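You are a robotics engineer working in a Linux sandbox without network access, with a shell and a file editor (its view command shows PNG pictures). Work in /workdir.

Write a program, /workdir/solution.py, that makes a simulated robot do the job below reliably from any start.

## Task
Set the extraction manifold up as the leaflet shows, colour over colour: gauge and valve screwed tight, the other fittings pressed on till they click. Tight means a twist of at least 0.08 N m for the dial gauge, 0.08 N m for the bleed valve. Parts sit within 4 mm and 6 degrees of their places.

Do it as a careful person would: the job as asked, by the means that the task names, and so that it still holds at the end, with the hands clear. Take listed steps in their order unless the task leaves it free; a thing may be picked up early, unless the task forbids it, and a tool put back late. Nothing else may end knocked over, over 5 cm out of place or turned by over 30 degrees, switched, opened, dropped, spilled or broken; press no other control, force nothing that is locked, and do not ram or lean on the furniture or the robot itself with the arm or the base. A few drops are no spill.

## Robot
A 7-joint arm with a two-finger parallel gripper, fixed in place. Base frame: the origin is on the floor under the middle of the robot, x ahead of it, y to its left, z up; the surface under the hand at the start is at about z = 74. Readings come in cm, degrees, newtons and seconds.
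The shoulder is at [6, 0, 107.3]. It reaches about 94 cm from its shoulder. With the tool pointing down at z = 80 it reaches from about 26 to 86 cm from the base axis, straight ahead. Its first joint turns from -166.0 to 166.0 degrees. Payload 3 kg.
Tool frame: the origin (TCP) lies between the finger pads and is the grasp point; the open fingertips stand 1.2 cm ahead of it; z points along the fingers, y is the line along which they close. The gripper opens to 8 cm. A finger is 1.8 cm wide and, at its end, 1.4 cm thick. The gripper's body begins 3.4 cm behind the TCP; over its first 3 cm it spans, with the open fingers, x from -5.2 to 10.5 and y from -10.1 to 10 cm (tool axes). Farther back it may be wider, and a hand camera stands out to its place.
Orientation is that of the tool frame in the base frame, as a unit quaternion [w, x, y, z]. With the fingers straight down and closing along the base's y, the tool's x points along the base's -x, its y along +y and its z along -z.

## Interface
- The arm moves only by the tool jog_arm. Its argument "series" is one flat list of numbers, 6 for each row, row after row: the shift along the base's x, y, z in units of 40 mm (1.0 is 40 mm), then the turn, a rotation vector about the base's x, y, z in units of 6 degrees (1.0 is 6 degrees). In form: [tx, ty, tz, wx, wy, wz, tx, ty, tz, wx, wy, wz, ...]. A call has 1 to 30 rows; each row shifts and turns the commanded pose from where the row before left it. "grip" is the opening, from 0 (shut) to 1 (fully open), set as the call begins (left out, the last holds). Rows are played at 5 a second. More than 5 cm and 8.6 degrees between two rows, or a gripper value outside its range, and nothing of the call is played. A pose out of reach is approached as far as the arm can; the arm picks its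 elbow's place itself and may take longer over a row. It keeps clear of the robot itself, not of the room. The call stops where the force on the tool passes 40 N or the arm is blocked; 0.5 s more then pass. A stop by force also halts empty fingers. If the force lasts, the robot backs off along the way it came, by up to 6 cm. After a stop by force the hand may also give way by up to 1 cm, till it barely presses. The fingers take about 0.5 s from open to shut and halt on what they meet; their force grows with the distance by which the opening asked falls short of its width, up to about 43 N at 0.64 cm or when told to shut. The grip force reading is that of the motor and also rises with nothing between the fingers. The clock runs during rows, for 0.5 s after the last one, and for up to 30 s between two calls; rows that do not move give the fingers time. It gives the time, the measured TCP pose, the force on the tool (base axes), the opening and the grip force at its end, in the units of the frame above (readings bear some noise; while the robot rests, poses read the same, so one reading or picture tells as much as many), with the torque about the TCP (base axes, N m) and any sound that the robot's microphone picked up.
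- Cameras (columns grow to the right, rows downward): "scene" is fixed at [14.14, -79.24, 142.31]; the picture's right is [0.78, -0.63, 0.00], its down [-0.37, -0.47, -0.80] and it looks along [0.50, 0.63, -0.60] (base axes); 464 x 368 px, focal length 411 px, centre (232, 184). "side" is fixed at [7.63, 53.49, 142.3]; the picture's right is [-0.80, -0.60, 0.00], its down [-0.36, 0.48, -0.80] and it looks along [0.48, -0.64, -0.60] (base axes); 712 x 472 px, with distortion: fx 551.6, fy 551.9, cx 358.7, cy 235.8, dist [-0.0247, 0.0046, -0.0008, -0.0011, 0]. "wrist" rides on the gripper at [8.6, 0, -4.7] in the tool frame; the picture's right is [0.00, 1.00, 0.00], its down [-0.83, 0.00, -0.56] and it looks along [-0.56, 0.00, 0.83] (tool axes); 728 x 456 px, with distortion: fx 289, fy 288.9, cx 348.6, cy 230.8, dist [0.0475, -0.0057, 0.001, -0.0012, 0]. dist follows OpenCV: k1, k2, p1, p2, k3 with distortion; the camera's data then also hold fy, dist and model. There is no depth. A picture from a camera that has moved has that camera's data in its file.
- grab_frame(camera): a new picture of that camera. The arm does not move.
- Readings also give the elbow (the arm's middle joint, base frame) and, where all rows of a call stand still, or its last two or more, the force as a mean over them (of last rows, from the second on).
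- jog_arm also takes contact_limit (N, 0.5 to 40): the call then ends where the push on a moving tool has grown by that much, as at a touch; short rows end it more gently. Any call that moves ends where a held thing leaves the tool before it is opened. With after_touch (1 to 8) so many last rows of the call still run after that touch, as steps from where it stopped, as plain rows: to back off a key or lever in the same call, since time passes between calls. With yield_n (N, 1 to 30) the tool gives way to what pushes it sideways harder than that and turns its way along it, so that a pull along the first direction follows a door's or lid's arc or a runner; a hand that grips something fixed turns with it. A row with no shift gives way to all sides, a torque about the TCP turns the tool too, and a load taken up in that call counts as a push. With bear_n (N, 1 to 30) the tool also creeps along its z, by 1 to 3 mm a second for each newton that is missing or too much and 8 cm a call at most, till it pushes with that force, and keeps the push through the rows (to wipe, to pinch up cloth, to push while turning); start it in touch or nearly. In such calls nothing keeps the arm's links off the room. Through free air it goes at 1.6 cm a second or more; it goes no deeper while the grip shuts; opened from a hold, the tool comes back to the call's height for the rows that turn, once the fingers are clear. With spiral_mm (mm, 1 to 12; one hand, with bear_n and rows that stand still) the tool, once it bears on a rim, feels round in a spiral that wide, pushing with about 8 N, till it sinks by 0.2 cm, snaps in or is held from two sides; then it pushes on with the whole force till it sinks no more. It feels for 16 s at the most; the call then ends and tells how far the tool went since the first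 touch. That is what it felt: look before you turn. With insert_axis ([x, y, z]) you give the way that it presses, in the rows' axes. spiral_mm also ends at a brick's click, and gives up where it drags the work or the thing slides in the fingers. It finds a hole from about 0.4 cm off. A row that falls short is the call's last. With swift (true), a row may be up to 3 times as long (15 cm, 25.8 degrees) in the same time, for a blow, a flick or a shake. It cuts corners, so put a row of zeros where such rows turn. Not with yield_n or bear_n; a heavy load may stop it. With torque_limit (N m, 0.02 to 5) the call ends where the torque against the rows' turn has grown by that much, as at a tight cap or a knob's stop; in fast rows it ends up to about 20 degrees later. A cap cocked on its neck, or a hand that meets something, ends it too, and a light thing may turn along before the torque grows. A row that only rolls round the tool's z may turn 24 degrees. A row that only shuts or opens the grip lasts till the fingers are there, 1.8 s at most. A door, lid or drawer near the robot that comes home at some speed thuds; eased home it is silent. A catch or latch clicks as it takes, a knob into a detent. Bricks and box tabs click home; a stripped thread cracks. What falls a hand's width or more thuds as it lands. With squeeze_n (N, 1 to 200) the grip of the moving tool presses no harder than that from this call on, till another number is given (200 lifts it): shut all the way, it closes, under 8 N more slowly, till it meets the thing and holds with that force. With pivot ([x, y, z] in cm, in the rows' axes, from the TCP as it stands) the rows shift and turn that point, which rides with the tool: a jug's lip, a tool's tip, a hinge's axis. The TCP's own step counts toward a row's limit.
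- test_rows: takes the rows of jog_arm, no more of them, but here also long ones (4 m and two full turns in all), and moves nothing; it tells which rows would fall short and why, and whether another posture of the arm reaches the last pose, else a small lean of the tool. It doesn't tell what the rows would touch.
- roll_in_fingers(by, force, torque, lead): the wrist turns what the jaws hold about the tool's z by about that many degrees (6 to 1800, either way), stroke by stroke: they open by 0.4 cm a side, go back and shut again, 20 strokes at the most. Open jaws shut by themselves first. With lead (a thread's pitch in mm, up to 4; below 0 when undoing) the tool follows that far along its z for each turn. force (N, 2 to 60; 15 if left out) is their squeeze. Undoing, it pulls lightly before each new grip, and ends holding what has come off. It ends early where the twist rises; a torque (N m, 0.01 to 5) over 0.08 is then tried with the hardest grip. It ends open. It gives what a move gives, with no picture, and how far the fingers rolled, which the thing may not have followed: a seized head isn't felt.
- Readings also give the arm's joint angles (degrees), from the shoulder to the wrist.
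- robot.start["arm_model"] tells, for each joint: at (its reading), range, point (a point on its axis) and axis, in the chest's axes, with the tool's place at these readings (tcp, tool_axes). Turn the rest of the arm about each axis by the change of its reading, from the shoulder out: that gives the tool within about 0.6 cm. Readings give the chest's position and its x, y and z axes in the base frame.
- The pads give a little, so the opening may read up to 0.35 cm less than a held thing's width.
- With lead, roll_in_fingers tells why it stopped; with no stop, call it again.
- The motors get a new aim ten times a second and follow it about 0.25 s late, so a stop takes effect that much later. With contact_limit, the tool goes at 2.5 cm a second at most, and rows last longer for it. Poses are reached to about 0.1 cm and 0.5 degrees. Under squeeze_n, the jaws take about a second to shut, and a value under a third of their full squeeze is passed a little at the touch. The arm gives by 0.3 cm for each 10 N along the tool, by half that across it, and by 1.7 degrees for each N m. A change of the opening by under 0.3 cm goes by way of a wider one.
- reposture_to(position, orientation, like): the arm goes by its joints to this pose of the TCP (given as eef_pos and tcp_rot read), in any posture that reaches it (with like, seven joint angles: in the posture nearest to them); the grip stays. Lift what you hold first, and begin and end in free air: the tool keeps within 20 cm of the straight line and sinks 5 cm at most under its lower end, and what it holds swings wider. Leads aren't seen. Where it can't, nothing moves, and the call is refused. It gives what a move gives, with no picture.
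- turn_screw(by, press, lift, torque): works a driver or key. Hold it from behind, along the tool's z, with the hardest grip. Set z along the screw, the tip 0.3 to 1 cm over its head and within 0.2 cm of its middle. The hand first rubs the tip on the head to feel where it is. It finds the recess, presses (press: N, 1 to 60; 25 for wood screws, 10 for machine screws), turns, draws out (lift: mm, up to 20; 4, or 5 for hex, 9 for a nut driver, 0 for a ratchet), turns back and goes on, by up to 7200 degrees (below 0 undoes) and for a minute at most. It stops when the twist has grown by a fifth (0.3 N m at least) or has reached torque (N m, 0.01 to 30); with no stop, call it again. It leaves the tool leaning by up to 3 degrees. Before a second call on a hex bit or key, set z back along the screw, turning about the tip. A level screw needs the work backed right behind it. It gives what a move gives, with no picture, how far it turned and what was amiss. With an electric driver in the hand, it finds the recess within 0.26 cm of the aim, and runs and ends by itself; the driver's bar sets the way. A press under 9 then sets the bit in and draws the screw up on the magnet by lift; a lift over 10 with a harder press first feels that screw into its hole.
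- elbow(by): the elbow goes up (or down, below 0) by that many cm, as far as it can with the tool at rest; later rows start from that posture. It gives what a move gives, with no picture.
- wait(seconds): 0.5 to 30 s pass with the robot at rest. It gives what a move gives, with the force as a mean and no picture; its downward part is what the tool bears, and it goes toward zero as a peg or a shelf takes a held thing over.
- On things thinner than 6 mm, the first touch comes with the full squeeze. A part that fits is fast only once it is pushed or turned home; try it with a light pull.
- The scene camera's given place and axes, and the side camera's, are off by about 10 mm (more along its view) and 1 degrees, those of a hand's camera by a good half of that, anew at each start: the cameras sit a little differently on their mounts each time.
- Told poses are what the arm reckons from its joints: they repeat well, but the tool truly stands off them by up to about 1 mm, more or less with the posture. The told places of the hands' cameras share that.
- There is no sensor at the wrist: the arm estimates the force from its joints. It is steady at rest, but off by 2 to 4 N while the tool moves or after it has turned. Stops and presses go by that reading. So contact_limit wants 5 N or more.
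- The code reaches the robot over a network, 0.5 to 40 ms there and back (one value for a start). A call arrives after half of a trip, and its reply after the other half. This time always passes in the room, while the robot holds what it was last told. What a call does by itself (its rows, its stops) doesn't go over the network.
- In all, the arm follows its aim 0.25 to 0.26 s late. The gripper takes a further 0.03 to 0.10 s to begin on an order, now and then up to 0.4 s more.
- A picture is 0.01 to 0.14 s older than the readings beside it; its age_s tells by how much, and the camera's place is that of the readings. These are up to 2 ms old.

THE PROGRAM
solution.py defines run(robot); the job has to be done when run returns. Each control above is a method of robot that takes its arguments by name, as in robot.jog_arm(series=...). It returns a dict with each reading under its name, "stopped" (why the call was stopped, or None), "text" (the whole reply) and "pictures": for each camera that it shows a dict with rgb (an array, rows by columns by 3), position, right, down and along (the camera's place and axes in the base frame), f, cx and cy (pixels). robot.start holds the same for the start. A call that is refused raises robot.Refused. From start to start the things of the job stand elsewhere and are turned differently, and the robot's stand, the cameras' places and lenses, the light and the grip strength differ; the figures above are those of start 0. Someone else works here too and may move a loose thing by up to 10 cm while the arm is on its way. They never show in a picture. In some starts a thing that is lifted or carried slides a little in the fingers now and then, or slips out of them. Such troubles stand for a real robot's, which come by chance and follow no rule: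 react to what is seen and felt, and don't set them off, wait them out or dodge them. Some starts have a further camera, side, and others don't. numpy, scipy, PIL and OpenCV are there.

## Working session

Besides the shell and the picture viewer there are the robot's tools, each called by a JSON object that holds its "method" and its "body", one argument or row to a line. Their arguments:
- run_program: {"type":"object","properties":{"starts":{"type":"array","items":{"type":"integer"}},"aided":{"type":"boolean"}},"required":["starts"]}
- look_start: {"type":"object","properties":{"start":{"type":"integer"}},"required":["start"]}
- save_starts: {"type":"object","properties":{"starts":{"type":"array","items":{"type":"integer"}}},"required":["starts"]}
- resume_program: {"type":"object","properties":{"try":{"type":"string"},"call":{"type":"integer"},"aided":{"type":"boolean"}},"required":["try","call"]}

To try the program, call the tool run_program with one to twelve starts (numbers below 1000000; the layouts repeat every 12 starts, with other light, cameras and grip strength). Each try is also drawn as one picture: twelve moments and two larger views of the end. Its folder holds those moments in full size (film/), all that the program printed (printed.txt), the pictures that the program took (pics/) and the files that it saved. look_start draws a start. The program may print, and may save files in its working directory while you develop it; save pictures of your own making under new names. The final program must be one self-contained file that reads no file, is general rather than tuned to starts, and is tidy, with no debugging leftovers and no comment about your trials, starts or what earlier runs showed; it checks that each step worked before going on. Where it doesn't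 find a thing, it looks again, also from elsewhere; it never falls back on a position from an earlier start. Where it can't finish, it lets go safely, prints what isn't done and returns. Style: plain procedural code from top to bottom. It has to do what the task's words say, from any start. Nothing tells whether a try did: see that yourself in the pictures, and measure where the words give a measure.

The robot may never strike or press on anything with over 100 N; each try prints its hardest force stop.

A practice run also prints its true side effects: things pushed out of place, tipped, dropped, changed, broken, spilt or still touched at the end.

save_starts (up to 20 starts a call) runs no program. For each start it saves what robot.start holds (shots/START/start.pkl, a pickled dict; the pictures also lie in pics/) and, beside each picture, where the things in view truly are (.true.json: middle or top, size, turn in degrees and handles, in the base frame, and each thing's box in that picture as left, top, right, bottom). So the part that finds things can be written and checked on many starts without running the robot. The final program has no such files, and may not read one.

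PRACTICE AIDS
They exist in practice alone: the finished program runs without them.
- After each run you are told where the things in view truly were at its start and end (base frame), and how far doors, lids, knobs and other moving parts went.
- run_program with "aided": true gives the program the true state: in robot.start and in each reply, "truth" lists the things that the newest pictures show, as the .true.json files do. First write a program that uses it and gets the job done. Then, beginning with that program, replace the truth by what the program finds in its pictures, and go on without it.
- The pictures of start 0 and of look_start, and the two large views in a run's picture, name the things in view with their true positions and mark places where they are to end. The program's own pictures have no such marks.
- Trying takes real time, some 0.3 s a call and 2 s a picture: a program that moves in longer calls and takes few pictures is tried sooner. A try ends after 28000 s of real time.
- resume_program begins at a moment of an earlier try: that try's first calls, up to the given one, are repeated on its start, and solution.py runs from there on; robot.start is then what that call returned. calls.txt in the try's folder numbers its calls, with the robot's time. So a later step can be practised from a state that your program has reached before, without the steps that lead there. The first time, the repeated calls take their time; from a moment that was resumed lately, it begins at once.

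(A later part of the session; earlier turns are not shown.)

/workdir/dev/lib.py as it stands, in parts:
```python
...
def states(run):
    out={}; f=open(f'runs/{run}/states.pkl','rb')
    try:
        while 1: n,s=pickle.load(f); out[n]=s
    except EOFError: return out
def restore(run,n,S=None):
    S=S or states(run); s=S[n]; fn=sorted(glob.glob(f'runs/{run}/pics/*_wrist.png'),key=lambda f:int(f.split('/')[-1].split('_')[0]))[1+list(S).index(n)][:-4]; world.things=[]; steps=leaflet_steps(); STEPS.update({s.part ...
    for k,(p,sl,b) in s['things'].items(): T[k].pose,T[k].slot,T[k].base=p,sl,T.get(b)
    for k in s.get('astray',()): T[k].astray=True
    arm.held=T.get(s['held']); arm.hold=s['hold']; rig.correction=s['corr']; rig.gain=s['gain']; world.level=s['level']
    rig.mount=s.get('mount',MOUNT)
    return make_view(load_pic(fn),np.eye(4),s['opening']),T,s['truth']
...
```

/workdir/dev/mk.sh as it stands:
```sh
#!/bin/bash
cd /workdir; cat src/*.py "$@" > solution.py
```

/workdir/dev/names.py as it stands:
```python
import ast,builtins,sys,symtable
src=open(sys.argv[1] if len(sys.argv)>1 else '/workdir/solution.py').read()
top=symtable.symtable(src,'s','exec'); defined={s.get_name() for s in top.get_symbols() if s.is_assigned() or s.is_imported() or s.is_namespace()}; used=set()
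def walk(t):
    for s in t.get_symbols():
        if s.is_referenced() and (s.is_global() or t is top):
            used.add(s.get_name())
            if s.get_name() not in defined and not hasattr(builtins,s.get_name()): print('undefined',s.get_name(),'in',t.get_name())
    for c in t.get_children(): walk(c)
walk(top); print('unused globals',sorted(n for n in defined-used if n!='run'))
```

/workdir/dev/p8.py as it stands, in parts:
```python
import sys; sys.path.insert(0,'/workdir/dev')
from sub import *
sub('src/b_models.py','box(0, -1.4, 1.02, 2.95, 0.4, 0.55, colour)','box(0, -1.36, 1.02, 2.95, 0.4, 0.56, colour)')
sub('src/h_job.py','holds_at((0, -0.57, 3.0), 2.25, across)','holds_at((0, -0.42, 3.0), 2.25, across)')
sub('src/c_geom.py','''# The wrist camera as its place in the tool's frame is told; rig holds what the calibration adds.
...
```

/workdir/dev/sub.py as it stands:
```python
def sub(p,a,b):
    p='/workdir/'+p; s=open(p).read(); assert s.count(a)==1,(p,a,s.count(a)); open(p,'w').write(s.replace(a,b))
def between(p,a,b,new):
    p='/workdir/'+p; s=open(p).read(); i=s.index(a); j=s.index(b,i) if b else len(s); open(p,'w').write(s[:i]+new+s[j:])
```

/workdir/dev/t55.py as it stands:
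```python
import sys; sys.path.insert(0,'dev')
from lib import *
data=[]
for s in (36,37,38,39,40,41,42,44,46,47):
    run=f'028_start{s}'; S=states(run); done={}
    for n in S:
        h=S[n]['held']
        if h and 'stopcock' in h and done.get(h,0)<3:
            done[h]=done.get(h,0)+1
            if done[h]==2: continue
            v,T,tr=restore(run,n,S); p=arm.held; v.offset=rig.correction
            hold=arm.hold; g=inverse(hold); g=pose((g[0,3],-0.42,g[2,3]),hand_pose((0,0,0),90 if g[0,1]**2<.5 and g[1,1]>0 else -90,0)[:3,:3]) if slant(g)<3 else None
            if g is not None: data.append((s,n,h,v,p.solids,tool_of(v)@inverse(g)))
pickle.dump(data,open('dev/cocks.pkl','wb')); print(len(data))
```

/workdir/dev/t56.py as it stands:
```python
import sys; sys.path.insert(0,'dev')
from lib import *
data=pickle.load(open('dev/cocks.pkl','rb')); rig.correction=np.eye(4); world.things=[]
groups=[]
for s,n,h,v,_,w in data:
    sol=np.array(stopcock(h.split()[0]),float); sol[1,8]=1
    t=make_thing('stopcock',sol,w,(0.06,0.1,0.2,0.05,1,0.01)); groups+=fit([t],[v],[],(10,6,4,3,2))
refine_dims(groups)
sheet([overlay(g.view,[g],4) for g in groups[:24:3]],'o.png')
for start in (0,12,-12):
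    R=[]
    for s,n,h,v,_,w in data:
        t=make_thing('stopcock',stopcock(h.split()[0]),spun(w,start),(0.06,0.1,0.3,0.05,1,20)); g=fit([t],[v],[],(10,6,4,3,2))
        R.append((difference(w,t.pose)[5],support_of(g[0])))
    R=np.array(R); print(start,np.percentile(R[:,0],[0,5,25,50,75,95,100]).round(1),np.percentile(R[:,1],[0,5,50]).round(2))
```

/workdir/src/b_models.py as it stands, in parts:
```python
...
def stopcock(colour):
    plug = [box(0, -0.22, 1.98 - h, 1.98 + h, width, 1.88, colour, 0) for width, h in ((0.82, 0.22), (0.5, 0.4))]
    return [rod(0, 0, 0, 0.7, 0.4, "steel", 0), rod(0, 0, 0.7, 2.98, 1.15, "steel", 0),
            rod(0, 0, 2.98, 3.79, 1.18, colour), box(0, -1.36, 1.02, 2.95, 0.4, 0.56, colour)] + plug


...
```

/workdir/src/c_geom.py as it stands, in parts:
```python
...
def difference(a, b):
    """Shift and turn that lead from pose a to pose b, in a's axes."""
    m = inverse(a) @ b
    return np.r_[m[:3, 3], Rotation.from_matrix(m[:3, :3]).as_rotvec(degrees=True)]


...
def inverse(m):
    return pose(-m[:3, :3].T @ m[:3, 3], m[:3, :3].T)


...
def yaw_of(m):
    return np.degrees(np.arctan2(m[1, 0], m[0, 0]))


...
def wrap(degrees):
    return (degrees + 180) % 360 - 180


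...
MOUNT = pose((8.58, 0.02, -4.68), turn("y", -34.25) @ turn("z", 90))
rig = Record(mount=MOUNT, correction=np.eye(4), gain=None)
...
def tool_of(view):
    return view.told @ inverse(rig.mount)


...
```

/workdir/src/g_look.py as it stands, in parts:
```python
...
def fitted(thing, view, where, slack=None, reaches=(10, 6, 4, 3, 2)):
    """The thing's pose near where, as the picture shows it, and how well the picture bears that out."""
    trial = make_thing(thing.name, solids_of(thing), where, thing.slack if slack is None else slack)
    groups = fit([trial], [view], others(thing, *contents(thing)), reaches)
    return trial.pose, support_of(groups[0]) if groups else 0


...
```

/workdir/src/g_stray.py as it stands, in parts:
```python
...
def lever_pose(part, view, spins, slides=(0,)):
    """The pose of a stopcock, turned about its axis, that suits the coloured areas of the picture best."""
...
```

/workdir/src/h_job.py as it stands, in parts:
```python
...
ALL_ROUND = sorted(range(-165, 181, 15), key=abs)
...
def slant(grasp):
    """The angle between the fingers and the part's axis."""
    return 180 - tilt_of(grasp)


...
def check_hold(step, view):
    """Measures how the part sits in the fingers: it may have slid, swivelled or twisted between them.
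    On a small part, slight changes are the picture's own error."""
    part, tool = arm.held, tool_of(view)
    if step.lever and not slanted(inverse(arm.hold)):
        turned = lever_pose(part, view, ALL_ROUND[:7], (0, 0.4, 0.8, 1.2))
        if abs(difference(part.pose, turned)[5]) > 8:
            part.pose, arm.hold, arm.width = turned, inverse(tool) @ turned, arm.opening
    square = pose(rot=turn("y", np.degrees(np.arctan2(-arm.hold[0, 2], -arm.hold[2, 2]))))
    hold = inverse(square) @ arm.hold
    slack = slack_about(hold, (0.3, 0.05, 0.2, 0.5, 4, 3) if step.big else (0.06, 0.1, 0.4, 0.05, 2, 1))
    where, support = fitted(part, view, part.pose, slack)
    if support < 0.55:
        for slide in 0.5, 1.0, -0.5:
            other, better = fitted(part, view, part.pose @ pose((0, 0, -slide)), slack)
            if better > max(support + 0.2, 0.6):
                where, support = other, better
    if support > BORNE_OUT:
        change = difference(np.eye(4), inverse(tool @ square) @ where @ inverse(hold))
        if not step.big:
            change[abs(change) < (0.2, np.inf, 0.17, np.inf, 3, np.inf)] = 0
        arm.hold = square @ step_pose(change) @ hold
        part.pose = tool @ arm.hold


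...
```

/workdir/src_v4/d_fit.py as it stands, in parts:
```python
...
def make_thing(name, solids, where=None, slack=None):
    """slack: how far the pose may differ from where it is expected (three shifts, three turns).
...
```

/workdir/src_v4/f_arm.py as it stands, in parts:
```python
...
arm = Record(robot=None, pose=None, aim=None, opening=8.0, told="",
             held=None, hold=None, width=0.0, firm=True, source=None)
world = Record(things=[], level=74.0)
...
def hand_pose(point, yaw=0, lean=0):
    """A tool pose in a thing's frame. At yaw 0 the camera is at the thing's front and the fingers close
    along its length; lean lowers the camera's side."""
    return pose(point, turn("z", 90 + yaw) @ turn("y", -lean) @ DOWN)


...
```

View /workdir/o.png

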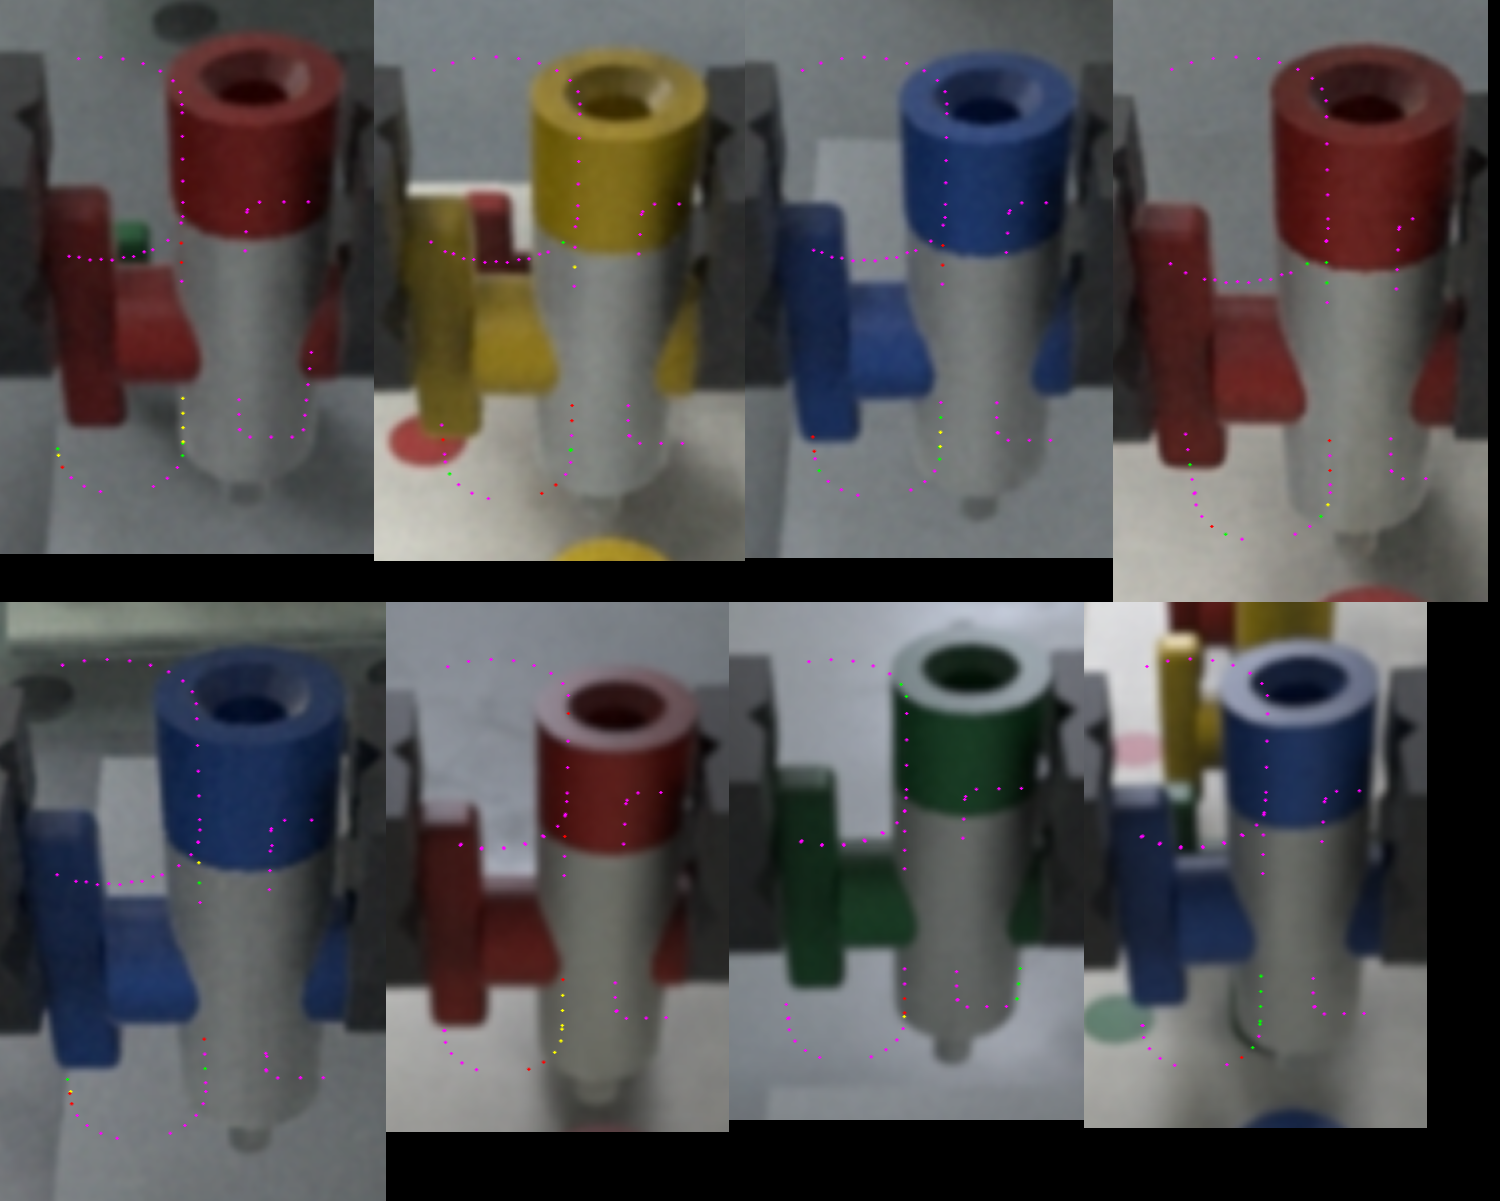

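```bash
cd /workdir; sed -i 's/90 if g\[0,1\]\*\*2<.5 and g\[1,1\]>0 else -90/90 if g[1,1]<0 else -90/' dev/t55.py; python3 dev/t55.py; sed -i 's/^sheet.*//' dev/t56.py; python3 dev/t56.py
```

```text
76
stopcock    1 steel   n=2041 ok=0.90 [-0.03  0.    0.69  2.97  1.18  1.15]  d [-0.03  0.   -0.01 -0.01  0.03 -0.  ]  rms 0.28
stopcock    2 red     n=1672 ok=0.73 [-0.   -0.    2.98  3.79  1.18  1.18]  d [-0. -0.  0.  0. -0. -0.]  rms 0.22
stopcock    3 red     n= 895 ok=0.77 [ 0.04 -1.35  1.05  2.98  0.38  0.56]  d [ 0.04  0.01  0.03  0.03 -0.02 -0.  ]  rms 0.3
0 [-3.5 -0.9 -0.2  0.4  1.5  3.3  4.5] [0.26 0.35 0.6 ]
12 [-0.9 -0.6  0.   0.6  2.6 16.8 21.6] [0.26 0.35 0.6 ]
-12 [-22.1  -1.1  -0.3   0.1   1.6   3.2   4.5] [0.31 0.35 0.59]
```

```bash
cd /workdir; cat > dev/t57.py <<'E'
import sys; sys.path.insert(0,'dev')
from lib import *
import os
data=[]
for d in sorted(glob.glob('runs/0*')):
    run=d[5:]
    if not os.path.exists(d+'/states.pkl') or not os.path.exists(d+'/pics'): continue
    try: S=states(run)
    except Exception: continue
    if len(glob.glob(d+'/pics/*_wrist.png'))!=len(S)+1: continue
    for n,s in S.items():
        h=s['held']
        if h and 'stopcock' in h and h in s.get('truth',{}):
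            t=s['truth'][h][0]; p=s['things'][h][0]; g=inverse(s['hold'])
            if slant(g)>22 or t['tilt']>25: continue
            try: v,T,tr=restore(run,n,S)
            except Exception as e: continue
            tool=tool_of(v); yaw=t['yaw']; rel=wrap(yaw-yaw_of(tool)); off=(rel+45)%90-45
            v.offset=rig.correction; data.append((run,n,h,v if abs(off)>3 or len(data)%6==0 else None,arm.hold,off,rel))
data=[d for d in data if d[3] is not None]
pickle.dump(data,open('dev/cocks2.pkl','wb')); print(len(data),[(d[0][:3]+d[0][9:],d[1],round(d[5]),round(d[6])) for d in data if abs(d[5])>3])
E
python3 dev/t57.py
```

```text
59 [('02213', 338, -3, -3), ('02213', 340, -3, -3), ('02218', 300, 26, 116), ('02218', 302, 25, 115), ('02218', 344, -30, -30), ('02219', 338, 42, 42), ('02222', 345, -27, -27), ('02312', 311, -3, -3), ('02312', 312, -3, -3), ('02312', 315, -10, -10), ('02312', 316, -10, -10), ('02312', 319, -16, -16), ('02312', 320, -16, -16), ('02312', 323, -23, -23), ('02312', 324, -23, -23), ('02312', 327, -30, -30), ('02312', 328, -30, -30), ('02312', 331, -35, -35), ('02312', 332, -35, -35), ('02524', 443, -3, -3), ('02524', 445, -3, -3)]
```

```bash
cd /workdir; cat > dev/t58.py <<'E'
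import sys; sys.path.insert(0,'dev')
from lib import *
rig.correction=np.eye(4); rig.mount=MOUNT; world.things=[]
def ev(h,v,w):
    p=make_thing(h,stopcock(h.split()[0]),w); p.marks=[h.split()[0]]; p.base=None
    sl=(0.06,0.1,0.3,0.05,1,20)
    a,sa=fitted(p,v,w,sl); g=lever_pose(p,v,ALL_ROUND[:7],(0,0.4,0.8,1.2)); b,sb=fitted(p,v,g,sl)
    return np.array([difference(w,a)[5],sa,difference(w,g)[5],difference(w,b)[5],sb])
for run,n,h,v,hold,off,rel in pickle.load(open('dev/cocks2.pkl','rb')):
    g=inverse(hold); k=round((rel-off)/90)%4; 
    yaw=[y for y in (0,90,180,-90) if abs(wrap(yaw_of(tool_of(v)@inverse(hand_pose((0,0,0),y,0)))-yaw_of(tool_of(v))-(rel-off)))<20][0]
    if abs(off)>3 or True:
        w=tool_of(v)@inverse(hand_pose((g[0,3] if yaw%180 else 0,-0.42 if yaw%180 else g[1,3],g[2,3]),yaw,slant(g)))
        r=ev(h,v,w)
        if abs(off)>2 or abs(r[[0,3]]).max()>4: print(run,n,yaw,'true',round(off),r.round(2))
print()
for s,n,h,v,_,w in pickle.load(open('dev/cocks.pkl','rb')):
    r=ev(h,v,w)
    if abs(r[[0,3]]).max()>4: print(s,n,r.round(2))
E
python3 dev/t58.py
```

```text
019_start4 297 0 true -3 [-2.13  0.48 -4.   -2.15  0.48]
022_start13 334 90 true -3 [-0.45  0.06 -2.   -5.03  0.68]
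022_start13 338 90 true -3 [ 6.29  0.54 -2.   -6.15  0.61]
022_start13 340 90 true -3 [-2.1   0.08 -2.   -6.05  0.63]
022_start15 302 90 true 0 [ -1.07   0.8  -19.   -11.37   0.8 ]
022_start17 353 90 true 1 [  2.14   0.08 -19.   -14.95   0.79]
022_start18 300 0 true 26 [-15.3    0.16  30.    28.98   0.66]
022_start18 302 0 true 25 [-2.05  0.15 30.   28.77  0.69]
022_start18 338 90 true 0 [ 0.6   0.05 -9.   -5.96  0.58]
022_start18 344 90 true -30 [-21.23   0.1  -32.   -26.7    0.46]
022_start19 338 90 true 42 [-0.01  0.   53.   51.91  0.16]
022_start22 345 90 true -27 [-13.37   0.37 -27.   -23.16   0.78]
022_start23 343 90 true 0 [ -4.2    0.04 -12.    -1.49   0.7 ]
023_start12 311 90 true -3 [-1.94  0.69  2.   -2.02  0.69]
023_start12 312 90 true -3 [-1.77  0.76  2.   -1.92  0.76]
023_start12 315 90 true -10 [-8.1   0.83 -6.   -8.35  0.83]
023_start12 316 90 true -10 [-8.12  0.83 -6.   -8.31  0.83]
023_start12 319 90 true -16 [-13.2    0.78 -13.   -13.9    0.69]
023_start12 320 90 true -16 [-13.74   0.75 -13.   -14.13   0.56]
023_start12 323 90 true -23 [-20.39   0.87 -18.   -20.48   0.87]
023_start12 324 90 true -23 [-20.46   0.87 -18.   -20.79   0.87]
023_start12 327 90 true -30 [-28.01   0.47 -26.   -28.45   0.49]
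023_start12 328 90 true -30 [-28.04   0.46 -26.   -28.42   0.48]
023_start12 331 90 true -35 [-16.5    0.33 -34.   -34.81   0.47]
023_start12 332 90 true -35 [-34.17   0.47 -34.   -34.76   0.47]
025_start24 443 90 true -3 [-3.32  0.86  2.   -3.2   0.88]
025_start24 445 90 true -3 [-3.18  0.86 -4.   -3.2   0.86]

37 318 [4.55 0.58 9.   4.49 0.56]
41 416 [ 4.06  0.55 11.    4.3   0.55]
```

```bash
cd /workdir; python3 - <<'E'
import sys; sys.path.insert(0,'/workdir/dev')
from sub import *
sub('src/h_job.py','''        turned = lever_pose(part, view, ALL_ROUND[:7], (0, 0.4, 0.8, 1.2))
        if abs(difference(part.pose, turned)[5]) > 8:
''','''        guesses = part.pose, lever_pose(part, view, ALL_ROUND[:7], (0, 0.4, 0.8, 1.2))
        fits = [fitted(part, view, guess, (0.06, 0.1, 0.3, 0.05, 1, 20)) for guess in guesses]
        turned = fits[int(fits[1][1] > fits[0][1] + 0.1)][0]
        if abs(difference(part.pose, turned)[5]) > 4.7:
''')
E
grep -n -B8 -A12 "did not get round" runs/028_start40/log.txt | cut -c1-230; grep -B3 -A8 "sink 3.92" runs/028_start43/log.txt | cut -c1-150;  grep -B12 -A3 "gasket slipped" runs/028_start43/log.txt | cut -c1-150
```

```text
94-[140|215]    jog_arm stopped in row 11: the force on the tool changed by as much as was asked; the commanded pose now lies on the row's line, as far along as the tool got [] F [0.3, 0.4, 1.5] w 1.22 []
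95-[142|218]   hooked [-0.08 -0.01  0.21 -0.26  0.21 -0.07]
96-[144|221]    in_place fit gasket 0.85 d [-0.1   0.02  0.05  0.13 -0.51 -0.18] 
97-[144|221]    in_place 
98-[144|221] mount lid
99-[146|225]    stays fit gasket 0.91 d [ 0.07  0.04  0.04 -0.02 -0.04  0.1 ] 
100-[148|227]    stays fit lid 0.89 d [ 0.05  0.   -0.02 -0.01 -0.05  0.01] 
101-[150|231]    stays fit lid 0.85 d [ 0.   -0.03  0.06  0.01 -0.1  -0.01] 
102:[152|234]  ! pick lid the fingers did not get round the lid
103-[154|237]    stays fit gasket 0.83 d [ 0.03 -0.    0.01 -0.03 -0.05  0.03] 
104-[157|246]    stays fit lid 0.91 d [ 0.04  0.05 -0.07  0.05  0.07  0.01] 
105-[159|249]    stays fit lid 0.75 d [-0.03 -0.06  0.03  0.03  0.07  0.02] 
106-[164|255]    g fit lid 0.67 d [ 0.    0.06 -0.02 -0.    0.21  0.02] 
107-[164|255]    picked w 0.99  heading -89 slant 0 lean 0 room 3.91 [0.  0.3]
108-[168|260]    g fit lid 0.68 d [ 0.    0.01  0.01  0.08 -0.07  0.13] 
109-[179|278]   hooked [ 0.01  0.    0.04  0.11 -0.02  0.03]
110-[181|282]    in_place fit lid 0.96 d [-0.03 -0.16 -0.   -0.38  0.04  0.19] 
111-[181|282]    in_place 
112-[181|282] mount gauge
113-[183|285]    still_ther fit gauge 0.76 d [0.   0.01 0.01 0.18 0.23 0.01] 
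114-[185|290]    still_ther fit gauge 0.72 d [-0.01  0.   -0.   -0.04 -0.05  0.01] 
[96|152]    g fit blue tube 0.68 d [-0.04 -0.06  0.04 -0.5  -0.18  0.  ] 
[96|152]    stays fit rack 0.86 d [-0.03  0.05  0.01  0.06  0.04  0.04] 
[98|155]    jog_arm stopped in row 5: the force on the tool changed by as much as was asked; the commanded pose now lies on the row's line, as far alo
[98|155]   sink 3.92 lateral [0.   0.04]
[100|157]    jog_arm stopped in row 5: the force on the tool changed by as much as was asked; the commanded pose now lies on the row's line, as far al
[100|157]   sink 3.92 lateral [-0.02  0.09]
[102|160]    jog_arm stopped in row 5: the force on the tool changed by as much as was asked; the commanded pose now lies on the row's line, as far al
[102|160]   sink 3.89 lateral [ 0.02 -0.06]
[104|164]   sink 0.63 lateral [-0.05 -0.1 ]
[107|166]    in_place fit blue tube 0.68 d [-0.02 -0.01 -0.12  0.68 -0.53  0.  ] 
[107|166]    in_place 
[107|166] mount yellow tube
[109|170]    still_ther fit yellow tube 0.68 d [ 0.04  0.04 -0.01  0.21 -0.29  0.  ] 
[111|172]    still_ther fit yellow tube 0.80 d [ 0.    0.04 -0.02  0.12 -0.01 -0.  ] 
[130|200]    stays fit gasket 1.00 d [ 0.02 -0.    0.02 -0.03  0.02 -0.11] 
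[132|204]    stays fit gasket 1.00 d [ 0.01 -0.    0.01 -0.    0.01  0.02] 
[137|210]    g fit gasket 1.00 d [-0.02 -0.05  0.04 -0.42 -0.04 -0.07] 
[137|210]  * picked w 1.19 loose heading 75 slant 0 lean 0 room 0.73 [0.  0.3]
[137|210]  * lay_down gasket
[141|216]  * find_stray gasket
[143|220]    find_stray fit gasket 1.00 d [-0.04  0.47  0.01  1.04 -0.42 -0.12] 
[145|223]    inspected fit gasket 1.00 d [-0.05  0.45  0.03  1.3  -0.11 -0.11] 
[147|226]    inspected fit gasket 0.95 d [-0.01 -0.   -0.    0.11  0.28 -0.19] 
[147|226]  * likeliest [57.  14.4 74.6] tilt 0 bear -56 sup 0.77 true  cpu 12.0
[149|244]    stays fit rack 0.99 d [ 0.02 -0.01 -0.01 -0.08  0.    0.03] 
[152|251]    still_ther fit gasket 1.00 d [ 0.01  0.01 -0.01 -0.07 -0.08 -0.04] 
[156|256]  ! pick gasket the gasket slipped out of the fingers
[156|256]  * find_stray gasket
[158|260]    find_stray fit gasket 1.00 d [-0.04  0.43  0.01  0.65 -0.2  -0.01] 
[160|263]    inspected fit gasket 1.00 d [-0.04  0.42  0.05  1.11 -0.31 -0.05] 
```

```bash
cd /workdir; dev/mk.sh dev/log.py; python3 dev/names.py; python3 -c "import ast;ast.parse(open('solution.py').read())"
```

```text
unused globals []
```

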